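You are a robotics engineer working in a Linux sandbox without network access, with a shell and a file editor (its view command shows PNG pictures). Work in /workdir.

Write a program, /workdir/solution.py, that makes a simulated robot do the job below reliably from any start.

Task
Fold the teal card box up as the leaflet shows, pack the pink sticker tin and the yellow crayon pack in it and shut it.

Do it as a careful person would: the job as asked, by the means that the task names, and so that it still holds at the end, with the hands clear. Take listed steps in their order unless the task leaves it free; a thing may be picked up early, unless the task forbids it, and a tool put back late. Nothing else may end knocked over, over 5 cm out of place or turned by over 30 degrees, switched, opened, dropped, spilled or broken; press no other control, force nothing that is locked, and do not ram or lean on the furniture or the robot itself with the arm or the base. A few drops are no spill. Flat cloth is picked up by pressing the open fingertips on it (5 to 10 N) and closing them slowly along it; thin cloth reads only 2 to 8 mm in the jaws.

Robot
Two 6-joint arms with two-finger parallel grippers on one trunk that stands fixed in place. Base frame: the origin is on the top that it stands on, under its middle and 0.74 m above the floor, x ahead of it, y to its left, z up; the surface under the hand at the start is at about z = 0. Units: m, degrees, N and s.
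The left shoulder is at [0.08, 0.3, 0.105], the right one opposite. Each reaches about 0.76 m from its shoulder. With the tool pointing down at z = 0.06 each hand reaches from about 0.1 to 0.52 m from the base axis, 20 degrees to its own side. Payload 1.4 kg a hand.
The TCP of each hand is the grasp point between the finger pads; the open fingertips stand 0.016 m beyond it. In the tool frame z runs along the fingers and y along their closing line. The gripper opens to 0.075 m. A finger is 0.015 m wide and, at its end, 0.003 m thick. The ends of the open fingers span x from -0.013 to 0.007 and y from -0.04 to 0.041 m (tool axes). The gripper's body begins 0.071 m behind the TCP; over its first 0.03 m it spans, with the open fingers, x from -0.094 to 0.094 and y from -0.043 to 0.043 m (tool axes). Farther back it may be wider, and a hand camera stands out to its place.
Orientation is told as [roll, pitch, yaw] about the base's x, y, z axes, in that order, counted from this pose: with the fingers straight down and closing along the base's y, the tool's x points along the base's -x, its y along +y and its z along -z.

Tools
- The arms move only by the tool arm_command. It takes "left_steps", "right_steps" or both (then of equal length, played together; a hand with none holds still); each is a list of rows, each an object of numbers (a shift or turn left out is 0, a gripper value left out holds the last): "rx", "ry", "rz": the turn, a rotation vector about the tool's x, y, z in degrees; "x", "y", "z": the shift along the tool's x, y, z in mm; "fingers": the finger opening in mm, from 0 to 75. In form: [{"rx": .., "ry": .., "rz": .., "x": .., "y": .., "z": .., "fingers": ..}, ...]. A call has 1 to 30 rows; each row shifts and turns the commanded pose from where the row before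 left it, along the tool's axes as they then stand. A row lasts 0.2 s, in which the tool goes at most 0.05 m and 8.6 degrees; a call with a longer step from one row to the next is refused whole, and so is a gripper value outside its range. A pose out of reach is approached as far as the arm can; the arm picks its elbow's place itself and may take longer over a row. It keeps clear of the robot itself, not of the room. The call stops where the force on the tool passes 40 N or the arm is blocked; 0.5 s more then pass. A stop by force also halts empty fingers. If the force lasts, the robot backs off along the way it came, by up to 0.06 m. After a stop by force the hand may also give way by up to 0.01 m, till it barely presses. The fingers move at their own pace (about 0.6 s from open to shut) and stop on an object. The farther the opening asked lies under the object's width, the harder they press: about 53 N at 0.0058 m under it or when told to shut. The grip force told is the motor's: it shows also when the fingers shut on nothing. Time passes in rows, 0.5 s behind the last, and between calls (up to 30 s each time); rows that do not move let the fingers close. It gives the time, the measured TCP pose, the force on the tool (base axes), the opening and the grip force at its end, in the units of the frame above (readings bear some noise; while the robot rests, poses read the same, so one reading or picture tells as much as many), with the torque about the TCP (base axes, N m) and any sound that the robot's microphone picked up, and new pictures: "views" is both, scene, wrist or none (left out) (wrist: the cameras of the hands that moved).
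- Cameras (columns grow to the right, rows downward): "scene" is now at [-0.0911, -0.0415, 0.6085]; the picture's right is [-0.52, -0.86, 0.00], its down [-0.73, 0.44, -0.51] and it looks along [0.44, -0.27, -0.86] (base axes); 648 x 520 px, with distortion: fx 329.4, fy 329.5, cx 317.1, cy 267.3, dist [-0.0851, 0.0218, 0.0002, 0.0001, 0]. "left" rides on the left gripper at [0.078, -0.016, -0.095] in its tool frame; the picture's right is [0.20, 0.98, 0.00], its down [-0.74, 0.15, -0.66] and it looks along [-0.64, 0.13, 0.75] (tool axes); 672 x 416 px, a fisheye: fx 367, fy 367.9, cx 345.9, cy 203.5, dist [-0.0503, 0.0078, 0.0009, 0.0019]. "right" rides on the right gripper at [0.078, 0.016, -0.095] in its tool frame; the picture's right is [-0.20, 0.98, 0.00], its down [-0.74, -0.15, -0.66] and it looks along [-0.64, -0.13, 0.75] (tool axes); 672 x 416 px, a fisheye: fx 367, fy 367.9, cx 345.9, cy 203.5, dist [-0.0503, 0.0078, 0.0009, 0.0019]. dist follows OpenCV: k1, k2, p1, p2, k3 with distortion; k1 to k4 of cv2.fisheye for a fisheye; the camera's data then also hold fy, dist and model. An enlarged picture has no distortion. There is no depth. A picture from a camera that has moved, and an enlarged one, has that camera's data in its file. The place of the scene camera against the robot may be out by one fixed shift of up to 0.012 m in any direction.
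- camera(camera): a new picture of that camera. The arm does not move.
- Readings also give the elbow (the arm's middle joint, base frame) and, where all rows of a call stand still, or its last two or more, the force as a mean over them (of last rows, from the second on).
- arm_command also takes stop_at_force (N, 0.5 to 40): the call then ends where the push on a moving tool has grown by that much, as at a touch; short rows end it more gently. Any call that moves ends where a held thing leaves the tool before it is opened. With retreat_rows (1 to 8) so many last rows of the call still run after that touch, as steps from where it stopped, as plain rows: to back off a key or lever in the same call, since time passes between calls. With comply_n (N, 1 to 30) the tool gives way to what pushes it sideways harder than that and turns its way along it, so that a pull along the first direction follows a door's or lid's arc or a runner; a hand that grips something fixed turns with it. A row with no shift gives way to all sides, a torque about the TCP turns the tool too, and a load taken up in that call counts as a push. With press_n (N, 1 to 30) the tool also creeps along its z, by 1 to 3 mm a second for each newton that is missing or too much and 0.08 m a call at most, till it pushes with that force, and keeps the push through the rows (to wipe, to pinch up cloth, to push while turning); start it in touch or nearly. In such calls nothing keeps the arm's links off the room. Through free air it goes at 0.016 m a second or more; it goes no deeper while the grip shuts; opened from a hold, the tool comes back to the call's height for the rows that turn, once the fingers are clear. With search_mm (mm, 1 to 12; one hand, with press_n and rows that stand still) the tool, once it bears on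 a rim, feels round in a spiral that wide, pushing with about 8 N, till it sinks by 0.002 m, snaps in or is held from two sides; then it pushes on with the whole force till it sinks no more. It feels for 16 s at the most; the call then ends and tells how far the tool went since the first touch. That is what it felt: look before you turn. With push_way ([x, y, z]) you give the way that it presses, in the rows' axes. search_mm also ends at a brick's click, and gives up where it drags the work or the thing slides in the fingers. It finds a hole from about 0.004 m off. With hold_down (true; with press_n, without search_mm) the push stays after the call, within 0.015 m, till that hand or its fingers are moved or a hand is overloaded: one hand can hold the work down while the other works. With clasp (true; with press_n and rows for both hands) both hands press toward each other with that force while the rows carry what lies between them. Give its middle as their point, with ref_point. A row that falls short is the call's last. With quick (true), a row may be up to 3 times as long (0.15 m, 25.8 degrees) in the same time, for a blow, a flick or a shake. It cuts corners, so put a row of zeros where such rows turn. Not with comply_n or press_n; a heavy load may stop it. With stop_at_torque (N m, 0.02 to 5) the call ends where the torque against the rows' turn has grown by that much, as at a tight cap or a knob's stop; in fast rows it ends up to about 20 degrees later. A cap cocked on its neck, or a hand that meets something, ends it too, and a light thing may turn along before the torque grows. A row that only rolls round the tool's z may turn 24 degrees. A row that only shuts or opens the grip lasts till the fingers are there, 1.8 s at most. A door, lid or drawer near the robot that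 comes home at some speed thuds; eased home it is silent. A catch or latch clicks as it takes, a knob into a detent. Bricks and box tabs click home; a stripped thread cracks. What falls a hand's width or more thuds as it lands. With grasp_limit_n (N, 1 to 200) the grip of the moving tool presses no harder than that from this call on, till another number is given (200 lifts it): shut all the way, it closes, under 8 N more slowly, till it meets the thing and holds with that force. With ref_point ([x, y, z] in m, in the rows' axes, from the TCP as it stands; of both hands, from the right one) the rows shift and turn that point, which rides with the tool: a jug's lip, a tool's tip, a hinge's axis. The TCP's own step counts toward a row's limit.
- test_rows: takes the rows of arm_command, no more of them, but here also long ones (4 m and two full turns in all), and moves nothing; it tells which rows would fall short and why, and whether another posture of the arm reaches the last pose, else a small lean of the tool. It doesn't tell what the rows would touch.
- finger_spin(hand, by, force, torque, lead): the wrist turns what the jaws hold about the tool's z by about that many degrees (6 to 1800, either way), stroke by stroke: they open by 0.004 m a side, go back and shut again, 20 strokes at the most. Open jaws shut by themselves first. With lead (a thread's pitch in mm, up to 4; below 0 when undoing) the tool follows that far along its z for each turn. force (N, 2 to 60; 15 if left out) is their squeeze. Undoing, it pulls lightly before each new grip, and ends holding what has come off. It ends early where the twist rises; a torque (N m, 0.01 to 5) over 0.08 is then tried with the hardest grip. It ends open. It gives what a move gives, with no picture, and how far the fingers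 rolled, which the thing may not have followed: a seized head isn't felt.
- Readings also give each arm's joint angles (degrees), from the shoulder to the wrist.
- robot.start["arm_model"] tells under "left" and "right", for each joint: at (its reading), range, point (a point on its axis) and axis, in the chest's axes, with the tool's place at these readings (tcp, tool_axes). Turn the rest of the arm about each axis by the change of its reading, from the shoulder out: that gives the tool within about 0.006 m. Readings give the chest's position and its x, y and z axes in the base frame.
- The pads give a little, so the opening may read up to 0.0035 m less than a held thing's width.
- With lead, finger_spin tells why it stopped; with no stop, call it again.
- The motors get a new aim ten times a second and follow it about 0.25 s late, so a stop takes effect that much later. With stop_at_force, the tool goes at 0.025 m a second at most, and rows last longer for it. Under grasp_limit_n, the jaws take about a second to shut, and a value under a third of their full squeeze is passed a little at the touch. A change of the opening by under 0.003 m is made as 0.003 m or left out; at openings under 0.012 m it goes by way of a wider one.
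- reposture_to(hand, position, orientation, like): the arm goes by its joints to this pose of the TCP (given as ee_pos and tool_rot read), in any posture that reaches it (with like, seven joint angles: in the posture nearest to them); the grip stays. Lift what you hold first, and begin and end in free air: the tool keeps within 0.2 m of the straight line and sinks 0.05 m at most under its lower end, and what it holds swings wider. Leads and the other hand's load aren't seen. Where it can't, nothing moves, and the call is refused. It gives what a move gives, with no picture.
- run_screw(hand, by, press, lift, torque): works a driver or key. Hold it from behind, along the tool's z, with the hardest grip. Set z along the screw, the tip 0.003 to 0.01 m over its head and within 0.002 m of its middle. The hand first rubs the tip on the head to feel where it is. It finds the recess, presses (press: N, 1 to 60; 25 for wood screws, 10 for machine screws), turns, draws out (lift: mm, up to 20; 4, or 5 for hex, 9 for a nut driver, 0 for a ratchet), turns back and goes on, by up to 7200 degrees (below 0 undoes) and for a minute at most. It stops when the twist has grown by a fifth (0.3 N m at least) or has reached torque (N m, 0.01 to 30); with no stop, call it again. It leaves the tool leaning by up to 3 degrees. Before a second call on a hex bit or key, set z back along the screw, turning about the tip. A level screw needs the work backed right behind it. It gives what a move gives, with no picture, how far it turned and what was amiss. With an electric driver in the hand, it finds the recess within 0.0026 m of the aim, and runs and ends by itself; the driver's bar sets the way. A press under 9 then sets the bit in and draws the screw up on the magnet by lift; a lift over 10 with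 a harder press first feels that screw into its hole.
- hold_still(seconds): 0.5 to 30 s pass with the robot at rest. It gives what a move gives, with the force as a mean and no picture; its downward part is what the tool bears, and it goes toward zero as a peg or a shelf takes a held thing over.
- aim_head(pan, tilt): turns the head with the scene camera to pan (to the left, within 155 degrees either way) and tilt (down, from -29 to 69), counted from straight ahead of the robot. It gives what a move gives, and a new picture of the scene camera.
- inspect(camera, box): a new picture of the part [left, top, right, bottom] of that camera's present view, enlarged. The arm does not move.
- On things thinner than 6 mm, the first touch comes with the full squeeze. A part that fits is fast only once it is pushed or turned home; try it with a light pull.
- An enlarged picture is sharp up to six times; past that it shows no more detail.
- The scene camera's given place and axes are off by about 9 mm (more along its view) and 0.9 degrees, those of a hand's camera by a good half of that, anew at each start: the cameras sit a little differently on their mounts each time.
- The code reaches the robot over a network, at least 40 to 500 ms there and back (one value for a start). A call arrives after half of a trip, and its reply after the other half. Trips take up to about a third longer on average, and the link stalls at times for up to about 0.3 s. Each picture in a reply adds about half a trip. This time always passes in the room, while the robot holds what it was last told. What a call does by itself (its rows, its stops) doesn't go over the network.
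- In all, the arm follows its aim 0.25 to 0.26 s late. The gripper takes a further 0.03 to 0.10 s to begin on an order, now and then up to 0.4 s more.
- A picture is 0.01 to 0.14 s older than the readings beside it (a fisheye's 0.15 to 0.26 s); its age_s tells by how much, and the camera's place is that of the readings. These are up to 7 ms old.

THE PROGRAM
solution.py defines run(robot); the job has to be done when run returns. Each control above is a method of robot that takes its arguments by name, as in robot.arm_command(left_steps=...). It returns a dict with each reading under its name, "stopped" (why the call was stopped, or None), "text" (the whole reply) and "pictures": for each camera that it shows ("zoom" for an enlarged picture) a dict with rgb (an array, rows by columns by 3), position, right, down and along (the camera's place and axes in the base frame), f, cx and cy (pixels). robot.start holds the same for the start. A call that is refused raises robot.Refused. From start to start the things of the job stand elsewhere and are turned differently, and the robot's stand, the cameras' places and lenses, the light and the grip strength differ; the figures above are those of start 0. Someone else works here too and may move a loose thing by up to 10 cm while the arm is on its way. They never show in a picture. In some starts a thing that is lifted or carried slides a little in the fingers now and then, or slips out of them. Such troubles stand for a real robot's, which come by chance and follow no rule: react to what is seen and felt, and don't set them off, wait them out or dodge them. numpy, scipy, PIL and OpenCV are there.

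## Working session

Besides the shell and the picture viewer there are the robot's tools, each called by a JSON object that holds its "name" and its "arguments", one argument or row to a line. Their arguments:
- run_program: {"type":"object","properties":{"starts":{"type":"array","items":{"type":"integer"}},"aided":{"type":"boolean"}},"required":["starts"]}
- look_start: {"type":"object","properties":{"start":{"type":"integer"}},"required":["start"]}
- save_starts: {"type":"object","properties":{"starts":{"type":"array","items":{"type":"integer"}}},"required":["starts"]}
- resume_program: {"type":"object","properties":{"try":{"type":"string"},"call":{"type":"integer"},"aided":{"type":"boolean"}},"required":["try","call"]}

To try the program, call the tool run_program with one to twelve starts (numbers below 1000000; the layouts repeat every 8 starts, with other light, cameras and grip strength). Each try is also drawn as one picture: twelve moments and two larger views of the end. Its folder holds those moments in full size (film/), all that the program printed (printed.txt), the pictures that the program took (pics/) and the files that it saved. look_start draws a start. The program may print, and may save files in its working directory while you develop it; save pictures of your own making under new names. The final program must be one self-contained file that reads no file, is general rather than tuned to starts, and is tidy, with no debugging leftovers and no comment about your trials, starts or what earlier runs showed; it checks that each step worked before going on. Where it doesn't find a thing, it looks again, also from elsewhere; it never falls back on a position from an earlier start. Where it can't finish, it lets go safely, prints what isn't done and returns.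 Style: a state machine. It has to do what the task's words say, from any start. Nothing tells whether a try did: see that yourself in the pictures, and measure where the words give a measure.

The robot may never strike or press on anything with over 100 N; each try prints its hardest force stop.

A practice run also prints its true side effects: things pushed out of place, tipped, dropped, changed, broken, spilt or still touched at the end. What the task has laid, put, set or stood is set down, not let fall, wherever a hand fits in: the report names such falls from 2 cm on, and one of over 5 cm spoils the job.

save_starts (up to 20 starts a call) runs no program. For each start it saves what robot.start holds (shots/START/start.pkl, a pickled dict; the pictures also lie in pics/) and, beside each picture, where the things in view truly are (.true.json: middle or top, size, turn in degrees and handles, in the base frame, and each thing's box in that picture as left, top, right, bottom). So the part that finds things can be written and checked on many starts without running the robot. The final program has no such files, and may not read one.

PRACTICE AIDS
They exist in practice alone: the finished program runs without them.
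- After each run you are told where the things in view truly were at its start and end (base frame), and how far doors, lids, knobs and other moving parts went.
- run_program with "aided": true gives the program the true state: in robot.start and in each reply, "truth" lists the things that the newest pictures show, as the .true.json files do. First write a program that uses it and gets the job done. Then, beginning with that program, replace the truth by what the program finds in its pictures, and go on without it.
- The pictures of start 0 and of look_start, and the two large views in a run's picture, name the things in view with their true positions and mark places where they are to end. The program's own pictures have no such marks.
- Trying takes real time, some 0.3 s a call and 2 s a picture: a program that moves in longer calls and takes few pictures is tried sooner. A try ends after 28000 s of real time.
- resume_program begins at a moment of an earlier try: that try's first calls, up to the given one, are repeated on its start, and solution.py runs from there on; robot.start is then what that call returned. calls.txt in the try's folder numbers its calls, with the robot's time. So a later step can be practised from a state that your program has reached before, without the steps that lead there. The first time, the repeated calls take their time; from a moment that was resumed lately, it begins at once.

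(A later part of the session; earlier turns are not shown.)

```bash
cd /workdir; sed -n '/^class TurnEar/,/^def lid_stages/p' runs/060_start6/solution.py | diff - <(sed -n '/^class TurnEar/,/^def lid_stages/p' src/e_strokes.py); grep -A4 -m2 "TurnEar" runs/060_start6/out.txt | sed -E 's/ +/ /g' | cut -c1-170; sed -n '185,191p' runs/072_start14/calls.txt | cut -c1-260
```

```text
2,3c2,3
<     """Take an ear between the pads and turn it about its crease until it nearly meets its side wall."""
<     SIDE_AT = 87.0
---
>     """Sweep an ear round with one finger while the other passes outside its side wall, and pinch the two together."""
>     RADIUS, ROUND = 37.0, 150.0
5,16c5,20
<     def __init__(self, box, name, far, spots):
<         self.name, self.side, self.home, self.far = name, PANELS[name][0], box.changed(HOME), far
<         self.up = np.sign(self.home.frames()[name][2, 0])
<         ways = [(abs(tilt - 12) * 0.2, [self.pose(tilt, flip, angle) for angle in np.linspace(box.folds[name], far, 6)], (tilt, flip))
<                 for tilt in (-12, -6, 0, 6, 12, 18, 25) for flip in FLIPS]
<         super().__init__(box, ways, 10.0, (name, self.side), [Press(spots, 12)], {name: 90})
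< 
<     def pose(self, tilt, flip, angle):
<         """Tilt leans the hand out toward the ear's end. An ear that is bent back stands askew between the open fingers."""
<         side = np.interp(angle - self.home.folds[self.name], [0, 40], [self.home.folds[self.side], self.SIDE_AT])
<         ear = self.home.changed(folds={self.name: angle, self.side: side}).frames()[self.name]
<         return fingertip(ear @ shift(6 * self.up, 42, 0) @ spin("x", max(-angle, 0)) @ spin("y", 90 * self.up) @ spin("z", 90) @ spin("y", tilt), flip)
---
>     def __init__(self, box, name, pinch, spots):
>         self.name, self.pinch = name, pinch
>         self.crease = box.changed(HOME, {PANELS[name][0]: 87}).crease(name)
>         self.up, self.first = np.sign(self.crease[2, 0]), box.folds[name] - 28
>         ways = [(abs(tilt) * 0.2, [self.station(tilt, flip, angle)[0] @ shift(z=-back)
>                                    for angle, back in zip(np.linspace(self.first, self.ROUND, 4)[[0, 0, 1, 2, 3]], (30, 0, 0, 0, 0))], (tilt, flip))
>                 for tilt in (-24, -16, -8, 0, 8, 16, 24) for flip in FLIPS]
>         super().__init__(box, ways, 30.0, (name, PANELS[name][0]), [Press(spots, 14)], {name: 90})
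> 
>     def station(self, tilt, flip, angle, gap=None):
>         """The hand's pose and opening with the ear at that angle."""
>         along, inward = carry(spin("x", angle), [0, self.RADIUS, 0])[1:]
>         inner = inward - np.interp(angle, [0, 90, 150], [9.5, 4, -1.5])
>         inner, outer = (inner, min(inner, np.interp(angle, [120, 150], [-20, -8]))) if gap is None else (gap - CARD / 2, -CARD / 2)
>         middle = shift(7 * self.up, along + 8 * math.sin(math.radians(angle)), (inner + outer) / 2)
>         return fingertip(self.crease @ middle @ spin("y", 90 * self.up) @ spin("z", 90) @ spin("y", tilt), flip), inner - outer
19,21c23,26
<         place, first = job.box.place, max(self.home.folds[self.name], 0)
<         start = place @ self.pose(*settings, self.home.folds[self.name])
<         arm.travel(start @ shift(z=-40), job.room(), 40)
---
>         stations = [self.station(*settings, angle) for angle in np.arange(self.ROUND, self.first - 8, -8)[::-1]]
>         stations += [self.station(*settings, angle, gap) for angle, gap in ((156, 22), (162, self.pinch), (162, self.pinch))]
>         poses, gaps = [job.box.place @ pose for pose, _ in stations], [gap for _, gap in stations]
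>         arm.travel(poses[0] @ shift(z=-40), job.room(), gaps[0])
23,29c28,30
<         job.register(arm)
<         arm.move([start @ shift(z=-35), start, start, place @ self.pose(*settings, first)])
<         arm.stay(3, 0, grasp_limit_n=200)
<         show(arm, "gripped")
<         if arm.gap() > 8:
<             raise Hitch("the ear is not between the pads")
<         arm.play([place @ self.pose(*settings, angle) for angle in np.linspace(first, self.far, int((self.far - first) / 7))])
---
>         arm.move([poses[0]])
>         arm.play(poses, gaps, grasp_limit_n=30)
>         arm.stay(2)
31c32
<         arm.play([place @ self.pose(*settings, angle) for angle in np.linspace(self.far, sprung(self.far), 11)])
---
>         arm.play(poses[-3:-16:-1], gaps[-3:-16:-1], grasp_limit_n=200)
33d33
<         arm.stay(2, 24)
37,482c37
< def glide(start, goal, count):
<     """Places of the box on the way from start to goal, both included."""
<     x, y, _ = unplanar(start)
<     change = np.r_[goal[:2, 3] - start[:2, 3], unplanar(inverse(start) @ goal)[2]]
<     return [planar(*(np.r_[x, y, unplanar(start)[2]] + part * change)) for part in np.linspace(0, 1, count)]
< 
< 
< class Drag(Stroke):
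<     """Slide the flat card with fingertips pressed on its base."""
<     TRAIL = 11.0
< 
<     def __init__(self, box, goal):
<         self.goal = goal
<         moves = inverse(box.place) @ np.array(glide(box.place, goal, 3))
<         super().__init__(box, [(cost, moves @ pose, pose) for cost, pose in holds_at([(0, 0, 0), (0, 55, 0), (55, 0, 1), (55, 55, 1), (0, -50, 1)])],
<                          0.0, ())
< 
<     def do(self, job, arm, pose, holds):
<         start = job.box.place @ pose
<         arm.travel(shift(z=30) @ start, job.room(), 0)
<         arm.move([shift(z=4) @ start])
<         arm.stay(6, press_n=6)
<         way = (self.goal - job.box.place)[:3, 3]
<         arm.move([shift(*(way + unit(way) * self.TRAIL)) @ arm.aim()], step=8, press_n=6)
<         arm.move([shift(*(25 * UP - unit(way) * self.TRAIL)) @ arm.aim()], step=8)
< 
< 
< class Carry(Stroke):
<     """Slide and turn the box, held by a wall that stands."""
< 
<     def __init__(self, box, goal, walls):
<         self.goal = goal
<         moves = inverse(box.place) @ np.array(glide(box.place, goal, 5))
<         super().__init__(box, [(cost, [shift(z=35) @ grip, *(moves @ grip), shift(z=35) @ moves[-1] @ grip], grip)
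<                                for cost, grip in grips_on(box, walls)], 36.0, tuple(PANELS))
< 
<     def do(self, job, arm, grip, holds):
<         start = job.box.place @ grip
<         arm.travel(start @ shift(z=-45), job.room(), self.gap)
<         job.register(arm)
<         arm.move([start @ shift(z=-40), start])
<         arm.stay(3, 0, grasp_limit_n=20)
<         show(arm, "gripped")
<         if arm.gap() > 8:
<             raise Hitch("the wall is not between the pads")
<         arm.move([shift(z=1.5) @ place @ grip for place in glide(job.box.place, self.goal, 7)], step=12, turn=4)
<         arm.stay(2, self.gap, grasp_limit_n=200)
<         arm.back_off(45)
< 
< 
< # ---------------------------------------------------------------- the job
< 
< PARKINGS = np.array([[turn, *fold, 0, 0] for turn in range(-40, 91, 10) for fold in ((-10, 95, 80), (-35, 112, 82))], float)
< 
< 
< class Bench:
<     """The two arms at work on the box, with what is known of it and of the things around it."""
< 
<     def __init__(self, rig):
<         self.rig, self.eyes = rig, Eyes(rig)
<         self.box, self.leaflet, self.table, self.items = None, None, None, {}
<         self.working, self.moved, self.moves, self.tries = None, [], 0, {}
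< 
<     @property
<     def around(self):
<         blocks = [(self.leaflet @ SHEET @ shift(0, 40, 150), np.array([213.0, 43, 152])),
<                   (self.leaflet @ shift(0, 50, 125), np.array([213.0, 50, 125])),
<                   (self.table @ shift(TABLE[0] + 100), np.array([100.0, 2000, 2000])),
<                   (self.table @ shift(0, TABLE[1] + 100), np.array([2000.0, 100, 2000]))]
<         return Room(blocks + [(place @ shift(z=ITEMS[name][2] / 2), ITEMS[name] / 2) for name, place in self.items.items()],
<                     self.rig.offsets)
< 
<     def room(self):
<         return self.around.including(self.box.blocks())
< 
<     def survey(self):
<         """Find the blank, the leaflet and the table, which stands in a corner of the room, before an arm moves."""
<         views = [self.eyes.scene(pan) for pan in (None, 70, -40, 0)]
<         for view in views:
<             fit = find_blank(view)
<             if fit.share > 0.75 and fit.count > 120:
<                 error = inverse(view.pose) @ fit.pose
<                 break
<         else:
<             raise Hitch("the blank is not in view")
<         for view in views:
<             view.pose = view.pose @ error
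<         self.box, self.leaflet = fit.box, next((place for view in views if (place := find_leaflet(view, fit.box)) is not None), None)
<         if self.leaflet is None:
<             raise Hitch("the leaflet is not in view")
<         self.table = find_table(views, self.box, self.leaflet)
< 
<     def parking(self, arm, sights):
<         """A folded posture near the arm's present one, out of the other arm's way, that leaves the head its view of the sights."""
<         options, eye = PARKINGS * [1 if arm.hand == "left" else -1, 1, 1, 1, 1, 1], self.eyes.whole.pose[:3, 3]
<         aside = np.linalg.norm(cross(balls(arm.hand, options, WIDE)[:, :, None] - eye, unit(sights - eye)), axis=-1)
<         hidden = (aside < BALL_RADII[:, None] + 8).any(1).mean(1)
<         return options[(150 * hidden + 0.1 * np.abs(options - arm.joints())[:, :3].max(1) + 0.3 * np.maximum(20 - PARKINGS[:, 0], 0)
<                         - 2 * np.minimum(self.room().clearance(arm.hand, options, WIDE), 35)).argmin()]
< 
<     def park(self, *arms, sights=None):
<         """Take the arms out of the head's view of the box, above all of its raised parts."""
<         if sights is None:
<             wanted = np.isin(RIM_PANEL, [NAMES.index(name) for name in raised(self.box)])
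<             points = on_panels(panel_frames(self.box), RIM_PANEL, np.c_[RIM_POINT, 0 * RIM_PANEL])
<             sights = np.vstack([points[::12], points[wanted][::4]])
<         self.eyes.forget()
<         for arm in arms or self.rig.arms.values():
<             arm.travel(self.parking(arm, sights), self.room())
< 
<     def lookouts(self, arm, spots, count, room_needed):
<         """Joint angles, unlike each other, from which the hand's camera looks at one of these spots of the box."""
<         poses = np.array([self.box.place @ shift(*spot) @ spin("z", turn) @ spin("x", lean) @ spin("y", tilt) @ shift(-100, 0, 125) @ DOWN
<                           for spot in spots for turn in range(0, 360, 20) for lean in (-18, 0, 18) for tilt in (-10, 12, 30)])
<         joints, other = joints_for(arm.hand, poses), arm.other()
<         room = self.room().including([], self.around.covers(other.hand, other.joints(), other.gap())[0])
<         joints = joints[room.joint_room(arm.hand, joints) > 5]
<         clear = room.clearance(arm.hand, joints, WIDE) if len(joints) else np.zeros(0)
<         joints, chosen = joints[clear > room_needed], []
<         while len(chosen) < min(count, len(joints)):
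<             away = [np.linalg.norm((joints - taken) * [1, 1, 1, 1, 1, 0.4], axis=-1) for taken in chosen]
<             chosen.append(joints[np.min(away, 0).argmax() if away else np.linalg.norm(joints - np.median(joints, 0), axis=-1).argmin()])
<         return chosen
< 
<     def calibrate(self):
<         """Show the flat blank to all three cameras, and so find their mounts' errors and those of the arms' readings."""
<         self.park()
<         self.eyes.scene()
<         rough, view = self.box.place, self.eyes.close_up(self.corners())
<         fit, shots = Fit(view, place_box(view, self.box, (120, 120, 30)), 30, (1.0, 12)), []
<         if fit.share < 0.75:
<             raise Hitch("the blank is not where it was seen")
<         self.box, head_pose, put_right = fit.box, fit.pose, HOME
<         for hand, arm in self.rig.arms.items():
<             views = []
<             for joints in self.lookouts(arm, [(0, v, 0) for v in (-60, 50, 160)], 5, 40):
<                 arm.travel(joints, self.room(), WIDE)
<                 views.append(self.eyes.wrist(arm))
<                 fit = max((Fit(views[-1], self.box.changed(shift(dx, dy) @ put_right @ self.box.place), camera=(2.5, 20), reaches=FAR)
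<                            for dx in (-25, 0, 25) for dy in (-25, 0, 25)), key=Fit.merit)
<                 if fit.share < 0.85: P("shot", hand, joints, fit.count, round(fit.share, 2))
<                 if fit.count > 60 and fit.share > 0.75:
<                     shots.append((hand, arm.joints() - arm.offsets, self.box.place @ inverse(fit.box.place) @ fit.pose))
<                     put_right = self.eyes.solve(shots)
<             if sum(shot[0] == hand for shot in shots) < 3:
<                 raise Hitch(f"the {hand} hand's camera does not see the blank")
<             self.eyes.set_mount(hand, views)
<             self.park(arm)
<         put_right = self.eyes.solve(shots)
<         self.eyes.head_error = self.eyes.head_error @ inverse(view.pose) @ put_right @ head_pose
<         self.box = self.box.changed(put_right @ self.box.place)
<         self.leaflet, self.table = (self.box.place @ inverse(rough) @ place for place in (self.leaflet, self.table))
<         leaflet = find_leaflet(self.eyes.scene(), self.box)
<         self.eyes.leaflet = self.leaflet = self.leaflet if leaflet is None else leaflet
< 
<     def corners(self, box=None):
<         return np.vstack(list((box or self.box).corners().values()))
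< 
<     def register(self, arm, needed=True):
<         self.eyes.register(arm, self.box, needed)
< 
<     def look(self):
<         """Find the box's place and folds anew."""
<         self.park()
<         moved = self.moved
<         view = self.eyes.close_up(self.corners())
<         fit = follow(view, self.box, moved, 15)
<         if fit.share < 0.75:
<             view = self.eyes.scene()
<             view = self.eyes.close_up(self.corners(box := place_box(view, self.box, (135, 135, 48))))
<             fit = follow(view, box, moved, 15)
<         self.box = fit.box
<         compare(self.box, "look %d %.2f" % (fit.count, fit.share))
< 
<     def perform(self, stroke, after):
<         """Do a stroke where the box lies, then look at the result; after: the box as it is expected then."""
<         score, hand, settings, holds = stroke.best(self.box.place, self.around, WORKABLE)
<         P("--", type(stroke).__name__, getattr(stroke, "name", ""), round(score, 1), hand, settings if np.ndim(settings) < 2 else "", [carry(inverse(self.box.place) @ hold, [0, 0, TIP]) for hold in holds or ()], "call", self.rig.calls)
<         if hand is None:
<             raise Hitch("no hand can reach")
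<         self.working = arm = self.rig.arms[hand]
<         self.moved = [name for name in CREASES if after.folds[name] != self.box.folds[name]]
<         stroke.do(self, arm, settings, holds)
<         if holds:
<             stroke.holds[-1].leave(arm.other())
<         self.box = after
<         self.park(*([arm.other(), arm] if holds else [arm]))
<         self.look()
< 
<     def let_go(self):
<         """Ease the hands off, open them and draw them back from wherever they are, the helping one last."""
<         low = [arm for arm in self.rig.arms.values() if arm.pose()[2, 3] < 125]
<         low.sort(key=lambda arm: arm is not self.working)
<         for arm in low:
<             with contextlib.suppress(Hitch):
< truncated lines 260-263 >
...f arm.pose()[2, 3] < 110:
<                 with contextlib.suppress(Hitch):
<                     draw(arm, 125 - arm.pose()[2, 3])
< 
<     def room_for_box(self, places):
<         """Least distance of the card, at any of these places, from the things around it and from the table's edges."""
<         rim = np.vstack([np.linspace(a, b, int(np.linalg.norm(b - a) / 20) + 2)
<                          for corners in self.box.changed(HOME).corners().values() for a, b in zip(corners, np.roll(corners, 1, 0))])
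<         points = np.vstack([carry(place, rim) for place in places])
<         return min(self.around.distance(points).min(), (TABLE - np.abs(carry(inverse(self.table), points)[:, :2])).min() + 20)
< 
<     def better_place(self, strokes):
<         """A stroke that moves the box to where the hands can do these strokes better, or None."""
<         def score(place, least):
<             result = np.inf
<             for stroke in strokes:
<                 result = min(result, stroke.best(place, self.around, least)[0])
<                 if result <= least:
<                     break
<             return result
< 
<         start = self.box.place
<         best, move = score(start, -300), None
<         if best >= GOOD_ENOUGH - 5 * self.moves:
<             return None
<         walls = [wall for wall in ("right side", "left side") if 65 < self.box.folds[wall] < 110]
<         x, y, yaw = unplanar(start)
<         turns = range(-90, 91, 15) if walls else [0]
<         changes = sorted(itertools.product(range(-140, 141, 20), range(-280, 281, 40), turns), key=lambda change: effort(*change))
<         need = min(14.0, self.room_for_box([start]) - 1)
<         for dx, dy, turn in changes:
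<             cost, goal = 2 + effort(dx, dy, turn), planar(x + dx, y + dy, yaw + turn)
<             if best + cost > 17:
<                 break
<             if not (140 < x + dx < 360 and abs(y + dy) < 260) or self.room_for_box([goal]) < 14:
<                 continue
<             value = min(score(goal, best + cost), 17.0)
<             if value > best + cost and self.room_for_box(glide(start, goal, 7)) >= need:
<                 stroke = Carry(self.box, goal, walls) if walls else Drag(self.box, goal)
<                 if stroke.best(start, self.around, 0.0)[1]:
<                     best, move = value - cost, stroke
<         P("MOVE", move and unplanar(move.goal), round(best, 1))
<         return move
< 
<     def work(self, stroke, folds, then=()):
<         """Do the stroke, which is to leave these folds; but move the box instead if it, or those after it, need that."""
<         move = self.better_place([*then, stroke]) if self.moves < 4 else None
<         self.moves = self.moves + 1 if move else 0
<         if move:
<             self.perform(move, self.box.changed(move.goal))
<         else:
<             self.count(f"{type(stroke).__name__} {list(folds)}", 6)
<             self.perform(stroke, self.box.changed(folds=folds))
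< 
<     def count(self, what, most):
<         self.tries[what] = self.tries.get(what, 0) + 1
<         if self.tries[what] > most:
<             raise Stuck(f"{what} failed {most} times")
< 
< 
< def effort(dx, dy, turn):
<     return math.hypot(dx, dy) * 0.02 + abs(turn) * 0.04
< 
< 
< SIDES = ("right side", "left side")
< EARS = ("right back ear", "left back ear", "right front ear", "left front ear")
< LID_PARTS = ("right lid wing", "left lid wing", "lid flap")
< FRONT = RollInnerWall.CHAIN
< 
< 
< class Job(Bench):
<     """The state machine: each state does one stroke, looks at the result, and names the next state."""
< 
<     def first_short(self, names, angle):
<         return next((name for name in names if self.box.folds[name] < angle), None)
< 
<     def lay_over(self, name, places, shape, force, spots, folds, touched=()):
<         """Lift a flat panel's edge, or fold over a panel whose edge is up."""
<         if self.box.edge_height(name) > 8:
<             self.work(FoldOver(self.box, name, places, shape, force, spots, touched), folds)
<         else:
<             lifted = {name: self.box.folds[name] + 10}
<             self.work(LiftEdge(self.box, name, places), lifted,
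<                       [FoldOver(self.box.changed(folds=lifted), name, places, shape, force, spots, touched)])
< 
<     def fold_sides(self):
<         name = self.first_short(SIDES, 80)
<         if name is None:
<             return self.turn_ears
<         way = 1 if name == SIDES[0] else -1
<         spots = [(-way * u, v, cost) for u in (0, 50) for v, cost in ((-170, 10), (-110, 6), (-60, 0), (60, 0), (110, 6), (170, 10))]
<         ears = family(name)[1:]
<         self.lay_over(name, (-30, -15, 0, 15, 30), {name: [168]}, 24, spots, {name: 86} | dict.fromkeys(ears, -35), ears)
<         return self.fold_sides
< 
<     def turn_ears(self):
<         name = self.first_short(EARS, 76)
<         if name is None:
<             return self.raise_front_wall
<         lifted = self.box.edge_height("inner wall") > 8
<         if name in EARS[2:] and not lifted:
<             self.work(LiftEdge(self.box, "inner wall", (-40, -20, 0, 20, 40)), {"inner wall": 10})
<             return self.turn_ears
<         spots = [(u, v, cost) for u in (-50, 0, 50)
<                  for v, cost in ((-170, 3), (-110, 1), (-40, 0), (40, 0), (110, 1), (170, 3), (240, 4))[int(lifted):]]
<         stroke = TurnEar(self.box, name, 160, spots)
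<         if self.box.folds[name] < 35 and stroke.best(self.box.place, self.around, GOOD_ENOUGH)[1] is None:
<             stroke = TurnEar(self.box, name, self.box.folds[name] + 110, spots)
<         self.work(stroke, {name: sprung(stroke.far)})
<         return self.turn_ears
< 
<     def raise_front_wall(self):
<         if self.box.folds["front wall"] > 30:
<             return self.roll_inner_wall
<         spots = [(u, v, cost) for u in (-45, -20, 0, 20, 45) for v, cost in ((20, 0), (40, 0), (55, 1))]
<         self.lay_over("inner wall", (-20, 0, 20), dict(zip(FRONT, ([35, 88], [10, 9], [22, 21]))), 0, spots, dict(zip(FRONT, (43, 1, 12))))
<         return self.raise_front_wall
< 
<     def roll_inner_wall(self):
<         if self.box.folds["front wall"] > 84 and sum(self.box.folds[name] for name in FRONT) > 255:
<             self.box = self.box.changed(folds=dict.fromkeys(FRONT, 90))
<             return self.crease_lid_parts
<         self.work(RollInnerWall(self.box), dict.fromkeys(FRONT + SIDES + EARS[2:], 90))
<         return self.roll_inner_wall
< 
<     def crease_lid_parts(self):
<         name = self.first_short(LID_PARTS, 84)
<         if name is None:
<             return None
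<         way = {"right lid wing": 1, "left lid wing": -1, "lid flap": 0}[name]
<         if way:
<             places = [-way * x for x in (5, 18, 30)]
<             spots = [(-way * u, v, cost) for u in (0, 35, 60) for v, cost in ((180, 1), (220, 0), (260, 0))]
<         else:
<             places = (-30, 0, 30)
<             spots = [(u, v, abs(u) * 0.02 + cost) for u in (-45, 0, 45) for v, cost in ((175, 1), (190, 0), (205, 1))]
<         self.lay_over(name, places, {name: [168]}, 10, spots, {name: 90})
<         return self.crease_lid_parts
< 
< np.set_printoptions(precision=1,suppress=True,linewidth=170)
< import pickle, time, traceback
< OFF={'left':np.array([1.52,0.82,0.05,2.93,0.81,1.5]),'right':np.array([0.27,0.7,-0.1,0.26,-1.92,-1.97])}
< TXT=open('out.txt','w')
< def P(*a): print(*a,file=TXT,flush=True)
< GAUGE=[np.eye(4)]; TRUTH={}; LAST={}; SNAPS=[]
< FRESH=set()
< def note(r):
<     if r.get('pictures'): FRESH.clear(); FRESH.update(t['name'] for t in r.get('truth') or [])
<     for t in r.get('truth') or []: TRUTH[t['name']]=t
<     for k,v in r.items():
<         if 'sound' in k or 'hear' in k or 'micro' in k: P('SOUND',k,v)
< _ask=Rig.ask
< def ask(s,c,**k):
<     r=_ask(s,c,**k); note(r)
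<     if r.get('stopped') and 'left the tool' not in r['stopped']:
<         P('STOPPED call',s.calls+1,r['stopped'],{a:v for a,v in r.items() if any(w in a for w in('joint','ft_force','ee_pos'))})
<     if r.get('pictures'): SNAPS.append((r['pictures'],{a:v for a,v in s.reply.items() if a not in('pictures','truth','text','arm_model')},dict(TRUTH)))
<     return r
< Rig.ask=ask
< def true_box():
<     t=TRUTH['teal card box']; x,y=np.array(t['centre'][:2])*1000; yaw=t['yaw']
<     for n in('lid','back wall'):
<         u=TRUTH.get('teal card box '+n)
<         if u and 'axis' in u and abs(TRUTH.get('teal card box back wall',{}).get('now',0))<3:
<             d=np.array(u['centre'][:2])*1000-[x,y]; y2=math.degrees(math.atan2(-d[0],d[1]))
<             if abs(y2-yaw)<0.8: yaw=y2; break
<     return Box(planar(x,y,yaw),{n:TRUTH['teal card box '+n]['now'] for n in PANELS if 'teal card box '+n in TRUTH})
< def true_things():
<     t=TRUTH.get('card box leaflet',dict(centre=[0.515,-0.027,0.133],yaw=-98)); L=planar(t['centre'][0]*1000,t['centre'][1]*1000,t['yaw'])
<     out=[(L@shift(0,-96,0)@spin('x',-22)@shift(0,60,143),np.array([210,60,143.]))]
<     for n in('pink sticker tin','yellow crayon pack'):
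<         if n in TRUTH:
<             t=TRUTH[n]; out.append((shift(*np.array(t['centre'])*1000)@spin('z',t['yaw']),np.array(t['size'])*500))
<     return out
< def show(arm,tag='',frame=None):
<     if 'teal card box' not in TRUTH or QUIET[0]: return
<     h=arm.hand; r=arm.rig.reply; b=TRUTH['teal card box']; F=inverse(GAUGE[0]@true_box().place if frame is None else frame); N=arm.pose(); A=arm.aim()
<     P('  ',tag,h[0],'tip',carry(F@N,[0,0,TIP]),'lag',F[:3,:3]@(carry(N,[0,0,TIP])-carry(A,[0,0,TIP])),'F',F[:3,:3]@r[h+'_ft_force'],'gap %.1f'%arm.gap(),'box',*[int(1000*c) for c in b['centre'][:2]],'%.0f'%b['yaw'],b['tilt'],
<         ' '.join('%s=%.0f'%(''.join(w[0] for w in n[14:].split()),t['now']) for n,t in TRUTH.items() if 'now' in t and abs(t['now'])>1.5 and (tag=='SET' or abs(t['now']-LAST.get(n,0))>1.5)))
<     if tag=='SET': LAST.update({n:t['now'] for n,t in TRUTH.items() if 'now' in t})
< def zoom(rig,pt,w=70):
<     c=rig.ask('camera',camera='scene')['pictures']['scene']; d=np.array(pt)/1000-c['position']
<     a,e=(d@c['right'])/(d@c['along']),(d@c['down'])/(d@c['along']); k=c['dist']; r2=a*a+e*e; q=1+k[0]*r2+k[1]*r2*r2
<     u=np.clip(c['cx']+c['f']*a*q,w,648-w); v=np.clip(c['cy']+c['f']*e*q,w*.8,520-w*.8)
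<     rig.ask('inspect',camera='scene',box=[int(u-w),int(v-w*.8),int(u+w),int(v+w*.8)])
< def compare(box,tag=''):
<     if 'teal card box' not in TRUTH: return
<     t=true_box(); GAUGE[0]=box.place@inverse(t.place); ab=lambda n:''.join(w[0] for w in n.split())
<     P('  ',tag,'at',unplanar(t.place).round(0),'err',unplanar(box.place)-unplanar(t.place),' '.join('%s%+.0f'%(ab(n),box.folds[n]-t.folds[n]) for n in CREASES if 'teal card box '+n in FRESH and abs(box.folds[n]-t.folds[n])>2.5),'|',
<       ' '.join('%s=%.0f'%(ab(n),t.folds[n]) for n in CREASES if abs(t.folds[n]-LAST.get('teal card box '+n,0))>2.5),'| STATE',CALLS[0])
<     LAST.update({n:t['now'] for n,t in TRUTH.items() if 'now' in t})
< _ask2=Rig.ask
< def ask2(s,c,**k):
<     r=_ask2(s,c,**k); s.calls+=1; CALLS[0]=s.calls; return r
< Rig.ask=ask2; Rig.calls=0
< STATE=None; CALLS=[0]; QUIET=[0]
< def state(b,tag=''):
<     d=dict(head=b.eyes.head_error,mounts=b.eyes.mounts,offsets=b.eyes.offsets,box=(b.box.place,b.box.folds),leaflet=b.leaflet,table=b.table,items=b.items,extra=getattr(b,'extra',None),calls=b.rig.calls)
<     pickle.dump(d,open('state_%d.pkl'%b.rig.calls,'wb'))
< _look=Bench.look
< def look(b,*a,**k): _look(b,*a,**k); state(b)
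< Bench.look=look
< def begin(robot):
<     rig=Rig(robot); b=Job(rig); note(robot.start)
<     if STATE:
<         import base64; d=pickle.loads(base64.b64decode(STATE)); e=b.eyes; e.head_error,e.mounts,e.offsets=d['head'],d['mounts'],d['offsets']; e.forget()
<         b.box=Box(*d['box']); b.leaflet,b.table,b.items=d['leaflet'],d['table'] if 'table' in d else planar(310,-60,1),d['items']; e.leaflet=b.leaflet; rig.calls=d.get('calls',100); e.scene(); compare(b.box)
<     else:
<         b.survey(); compare(b.box); b.calibrate(); P(*b.eyes.debug); compare(b.box)
<         t=TRUTH.get('card box leaflet'); P('leaflet',unplanar(b.leaflet),t and (t['centre'],t['yaw']),'table',unplanar(b.table))
<         for n in ITEMS:
<             r=find_item(b.eyes.whole,n); t=TRUTH.get(n); P(n,r and (unplanar(r[0]),r[1]),t and (t['centre'],t['yaw']))
<             if r: b.items[n]=r[0]
<         state(b)
<     return b
< def run(robot):
<     try: main(begin(robot))
<     except Exception: P(traceback.format_exc())
<     pickle.dump(SNAPS,open('snaps.pkl','wb'))
< SLOW=[0,None]
< _play=Arm.play
< def play(s,poses,gaps=None,**k):
<     n=SLOW[0]
<     if not n or len(poses)<=n or 'press_n' in k or SLOW[1]: return _play(s,poses,gaps,**k)
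<     for i in range(0,len(poses),n):
<         _play(s,poses[i:i+n],gaps if np.ndim(gaps)==0 else gaps[i:i+n],**k); show(s,'  .%d'%i)
< Arm.play=play
< _travel=Arm.travel
< def travel(s,*a,**k):
<     SLOW[1]='travel'
<     try: _travel(s,*a,**k)
<     finally: SLOW[1]=None
< Arm.travel=travel
< def fine(b,tag):
<     r=b.rig.reply
<     P(tag,' '.join('%s=%.1f'%(''.join(w[0] for w in n[14:].split()),t['now']) for n,t in TRUTH.items() if 'now' in t and abs(t['now'])>1.5),'FL',r['left_ft_force'],'FR',r['right_ft_force'],'gap %.1f %.1f'%(r['left_finger_gap']*1e3,r['right_finger_gap']*1e3),[l for l in r['text'].split('\n') if 'ound' in l or 'click' in l])
< 
< def machine(b,st,stop=None):
<     n=0
<     while st and st.__name__!=stop:
<         try: st=st()
<         except Hitch as h:
<             P('HITCH',st.__name__,h); n+=1
<             if n>4 or st.__name__=='roll_inner_wall': b.let_go(); b.look(); return
<             b.let_go(); b.look()
< 
< def main(b):
<     machine(b,b.fold_sides,'crease_lid_parts')
---
> def lid_stages(box, far, bend):
-- TurnEar right back ear 19.0 left (12, -1) [array([ -0., -110., 3.])] call 120
 hold r tip [ 0.2 -110.2 4.9] lag [ 0.2 -0.2 -0. ] F [ 0.6 0.2 12.2] gap 0.0 box 265 -120 -2 0 
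 gripped l tip [ 92.2 121. 35.1] lag [-1.6 1.1 -1. ] F [-0.1 0.3 1.1] gap 2.0 box 265 -120 -2 0 rs=85
 round l tip [51.7 88.8 39.3] lag [-0.6 2.2 0.9] F [ 3. -1.8 2. ] gap 2.0 box 265 -120 -2 0 rbe=78 rs=86
 back l tip [ 67.9 113.8 37.6] lag [-0.6 2.1 0.2] F [-3.1 3.9 -1.5] gap 2.0 box 265 -120 -2 0 rbe=36 rs=86
--
-- TurnEar right back ear 11.6 right (0, -1) [array([-50., 240., 3.])] call 137
 hold l tip [-51.9 240.3 4.4] lag [-1.9 0.3 0. ] F [-1. 5.6 20.2] gap 0.0 box 265 -120 -2 0 
 gripped r tip [ 71. 112.2 39.4] lag [0.2 0. 0.9] F [-0.9 -0.6 0.3] gap 2.0 box 264 -120 -2 0 
 round r tip [72.7 46.1 38. ] lag [0.1 3.9 1.1] F [2.3 3.8 4.5] gap 2.4 box 273 -127 1 0 rbe=149 rs=88
 back r tip [52.7 86.7 38.2] lag [ 5.6 -0.6 -0.1] F [-0.8 -3.2 2.1] gap 2.0 box 273 -127 1 0 rbe=81 rs=88
185 521.9 s arm_command
186 523.3 s arm_command
187 525.2 s arm_command
188 526.3 s reposture_to
189 531.5 s arm_command
190 534.7 s arm_command
191 535.1 s inspect
```

```bash
cd /workdir; grep -l "TurnEar" runs/06[1-9]*/out.txt; grep -h -A4 -m2 "TurnEar" runs/063_start6/out.txt runs/062*/out.txt | sed -E 's/ +/ /g' | cut -c1-150 | head -12; sed -n '/^class TurnEar/,/arm.back_off/p' runs/063_start6/solution.py | diff - <(sed -n '/^class TurnEar/,/arm.back_off/p' src/e_strokes.py) | head -30 | cut -c1-200;  sed -n '/    def play/,/    def move/p' runs/063_start6/solution.py | head -30 | cut -c1-170
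```

```text
runs/067_start6/out.txt
2,3c2,3
<     """Take an ear between the pads and turn it about its crease until it nearly meets its side wall."""
<     SIDE_AT = 87.0
---
>     """Sweep an ear round with one finger while the other passes outside its side wall, and pinch the two together."""
>     RADIUS, ROUND = 37.0, 150.0
5,10c5,12
<     def __init__(self, box, name, far, spots):
<         self.name, self.side, self.home, self.far = name, PANELS[name][0], box.changed(HOME), far
<         self.up = np.sign(self.home.frames()[name][2, 0])
<         ways = [(abs(tilt - 12) * 0.2, [self.pose(tilt, flip, angle) for angle in np.linspace(box.folds[name], far, 6)], (tilt, flip))
<                 for tilt in (-12, -6, 0, 6, 12, 18, 25) for flip in FLIPS]
<         super().__init__(box, ways, 10.0, (name, self.side), [Press(spots, 12)], {name: 90})
---
>     def __init__(self, box, name, pinch, spots):
>         self.name, self.pinch = name, pinch
>         self.crease = box.changed(HOME, {PANELS[name][0]: 87}).crease(name)
>         self.up, self.first = np.sign(self.crease[2, 0]), box.folds[name] - 28
>         ways = [(abs(tilt) * 0.2, [self.station(tilt, flip, angle)[0] @ shift(z=-back)
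>                                    for angle, back in zip(np.linspace(self.first, self.ROUND, 4)[[0, 0, 1, 2, 3]], (30, 0, 0, 0, 0))], (tilt, flip))
>                 for tilt in (-24, -16, -8, 0, 8, 16, 24) for flip in FLIPS]
>         super().__init__(box, ways, 30.0, (name, PANELS[name][0]), [Press(spots, 14)], {name: 90})
12,16c14,20
<     def pose(self, tilt, flip, angle):
<         """Tilt leans the hand out toward the ear's end. An ear that is bent back stands askew between the open fingers."""
<         side = np.interp(angle - self.home.folds[self.name], [0, 40], [self.home.folds[self.side], self.SIDE_AT])
<         ear = self.home.changed(folds={self.name: angle, self.side: side}).frames()[self.name]
<         return fingertip(ear @ shift(6 * self.up, 42, 0) @ spin("x", max(-angle, 0)) @ spin("y", 90 * self.up) @ spin("z", 90) @ spin("y", tilt), flip)
---
>     def station(self, tilt, flip, angle, gap=None):
    def play(self, poses, gaps=None, push=-UP, **options):
        """Go through the poses, a row for each. Card that slides out from between the fingers is no reason to stop."""
        gaps = [gaps] * len(poses) if np.ndim(gaps) == 0 else gaps
        ahead = list(zip(pose_at(self.hand, joints_for(self.hand, np.array(poses)) - self.offsets), gaps))
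        while ahead:
            steps, last = [], self.command
            for pose, gap in ahead:
                steps += [(step, gap) for step in between(last, pose, 48, 8.4)]
                last = pose
            rows = [dict(zip(ROW_KEYS, map(float, untwist(inverse(start) @ step))))
                    | ({} if gap is None else {"fingers": float(np.clip(gap, 0, WIDE))})
                    for start, (step, gap) in zip([self.command] + [step for step, _ in steps], steps[:30])]
            if "press_n" in options:
                options["push_way"] = [float(v) for v in push @ self.command[:3, :3]]
            reply = self.rig.ask("arm_command", **{self.hand + "_steps": rows}, **options)
            trouble = reply["stopped"] or next((value for key, value in reply.items() if "out of reach" in key), None)
            if trouble:
                self.command, self.command_known = self.reading(), False
                slid = re.search(r"row (\d+).*left the tool", trouble)
                if not slid:
                    raise Hitch(f"{self.hand} arm: {trouble}")
                P(trouble)
                ahead = steps[int(slid[1]):]
                continue
            self.command, ahead = steps[len(rows) - 1][0].copy(), steps[len(rows):]
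            if "press_n" in options:
                self.command[:3, 3] += push * ((self.reading() - self.command)[:3, 3] @ push)
                self.command_known = False
        return self.rig.reply
```

```bash
cd /workdir; grep -h -A4 "TurnEar" runs/067_start6/out.txt | sed -E 's/ +/ /g' | cut -c1-140 | head -14; sed -n '/^class TurnEar/,/arm.back_off/p' runs/067_start6/solution.py | diff - <(sed -n '/^class TurnEar/,/arm.back_off/p' src/e_strokes.py) | head -24 | cut -c1-190; grep -h -m1 -A3 TurnEar runs/072_start1[0-3]/out.txt | sed -E 's/ +/ /g' | cut -c1-140 | grep -v hold
```

```text
-- TurnEar right back ear 18.5 left (0, 1) [ 0. -30.] call 634
 hold r tip [ 2.1 -31.1 2.9] lag [ 2.1 -1.1 0.1] F [-2.1 0.2 14.9] gap 0.0 box 260 5 -21 0 rs=91 rfe=90
 .0 l tip [86.9 93.8 38. ] lag [-0.7 0.4 0.5] F [-1.1 -0.3 0. ] gap 50.0 box 260 5 -21 0 rs=91 rfe=90
 .5 l tip [87.6 70.1 36.8] lag [-0.1 2.5 -0.6] F [ 4.1 -0.3 1.1] gap 53.0 box 260 5 -21 0 rbe=121 rs=91 rfe=90
 .10 l tip [82.3 50. 37.6] lag [-1.6 2.7 -0. ] F [ 1.6 -0.2 -0.1] gap 23.1 box 260 5 -21 0 rbe=155 rs=90 rfe=90
--
-- TurnEar left back ear 17.8 left (0, -1) [ 0. -30.] call 657
 hold r tip [ -1. -30.5 3.9] lag [-1. -0.5 -0. ] F [ 2.2 -1.9 17.2] gap 0.0 box 260 4 -21 0 
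 .0 l tip [-89. 95.8 38.4] lag [-1.3 2.4 0.9] F [-0.7 1.7 0.5] gap 49.6 box 260 4 -21 0 lbe=103
 .5 l tip [-89.1 70.5 38.7] lag [-1.3 2.9 1.3] F [0. 1.6 0.6] gap 52.7 box 260 4 -21 0 lbe=136
 .10 l tip [-83.5 48.8 38.3] lag [0.1 2.5 0.7] F [-2. 2.3 -1.2] gap 20.4 box 260 5 -21 0 lbe=160
9c9,10
<         ways = [(abs(tilt) * 0.2, [self.station(tilt, flip, angle)[0] for angle in np.linspace(self.first, self.ROUND, 4)], (tilt, flip))
---
>         ways = [(abs(tilt) * 0.2, [self.station(tilt, flip, angle)[0] @ shift(z=-back)
>                                    for angle, back in zip(np.linspace(self.first, self.ROUND, 4)[[0, 0, 1, 2, 3]], (30, 0, 0, 0, 0))], (tilt, flip))
-- TurnEar right back ear 19.0 left (0, -1) [ -50. -110.] call 216
 round l tip [96. 45.3 38.2] lag [2.1 1.4 1. ] F [ 0.3 -0.3 0.3] gap 5.5 box 288 47 40 0 rbe=-4 rs=94 ls=84
 back l tip [97.9 96.3 36.7] lag [ 3.7 -2.3 -0.6] F [ 0.8 -3.1 0.4] gap 46.5 box 286 47 41 0 rs=120 ls=84
--
-- TurnEar right back ear 19.0 left (0, -1) [ -50. -110.] call 343
 round l tip [95.5 46.2 38.2] lag [1.8 1.9 1. ] F [0.5 0.1 0.3] gap 5.9 box 248 28 39 0 rs=93
 back l tip [98.7 92.9 36.4] lag [ 3.5 -6.2 -0.9] F [ 0. -2.5 1.9] gap 46.5 box 246 27 40 0 rbe=2 rs=118
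--
-- TurnEar right back ear 19.0 left (0, -1) [ -50. -110.] call 207
 round l tip [95. 45.2 38.2] lag [1.6 1.2 1. ] F [ 0.1 2. -0.1] gap 6.1 box 242 -21 49 0 rbe=-4 rs=96
 back l tip [96.9 98. 37.3] lag [ 2.9 -1.6 -0. ] F [ 1.7 -2.2 -0.1] gap 46.9 box 240 -22 49 0 rs=122
--
-- TurnEar right back ear 17.4 left (8, -1) [ -50. -110.] call 203
 round l tip [93.6 46.1 38.3] lag [0.6 1.4 1.1] F [-0.8 1.1 0.4] gap 5.3 box 267 -102 12 0 rbe=3 rs=95
 back l tip [98.3 94.2 37.9] lag [ 3.9 -4.8 0.6] F [ 2.3 -2.8 0.9] gap 48.4 box 264 -101 13 0 rbe=3 rs=118
```

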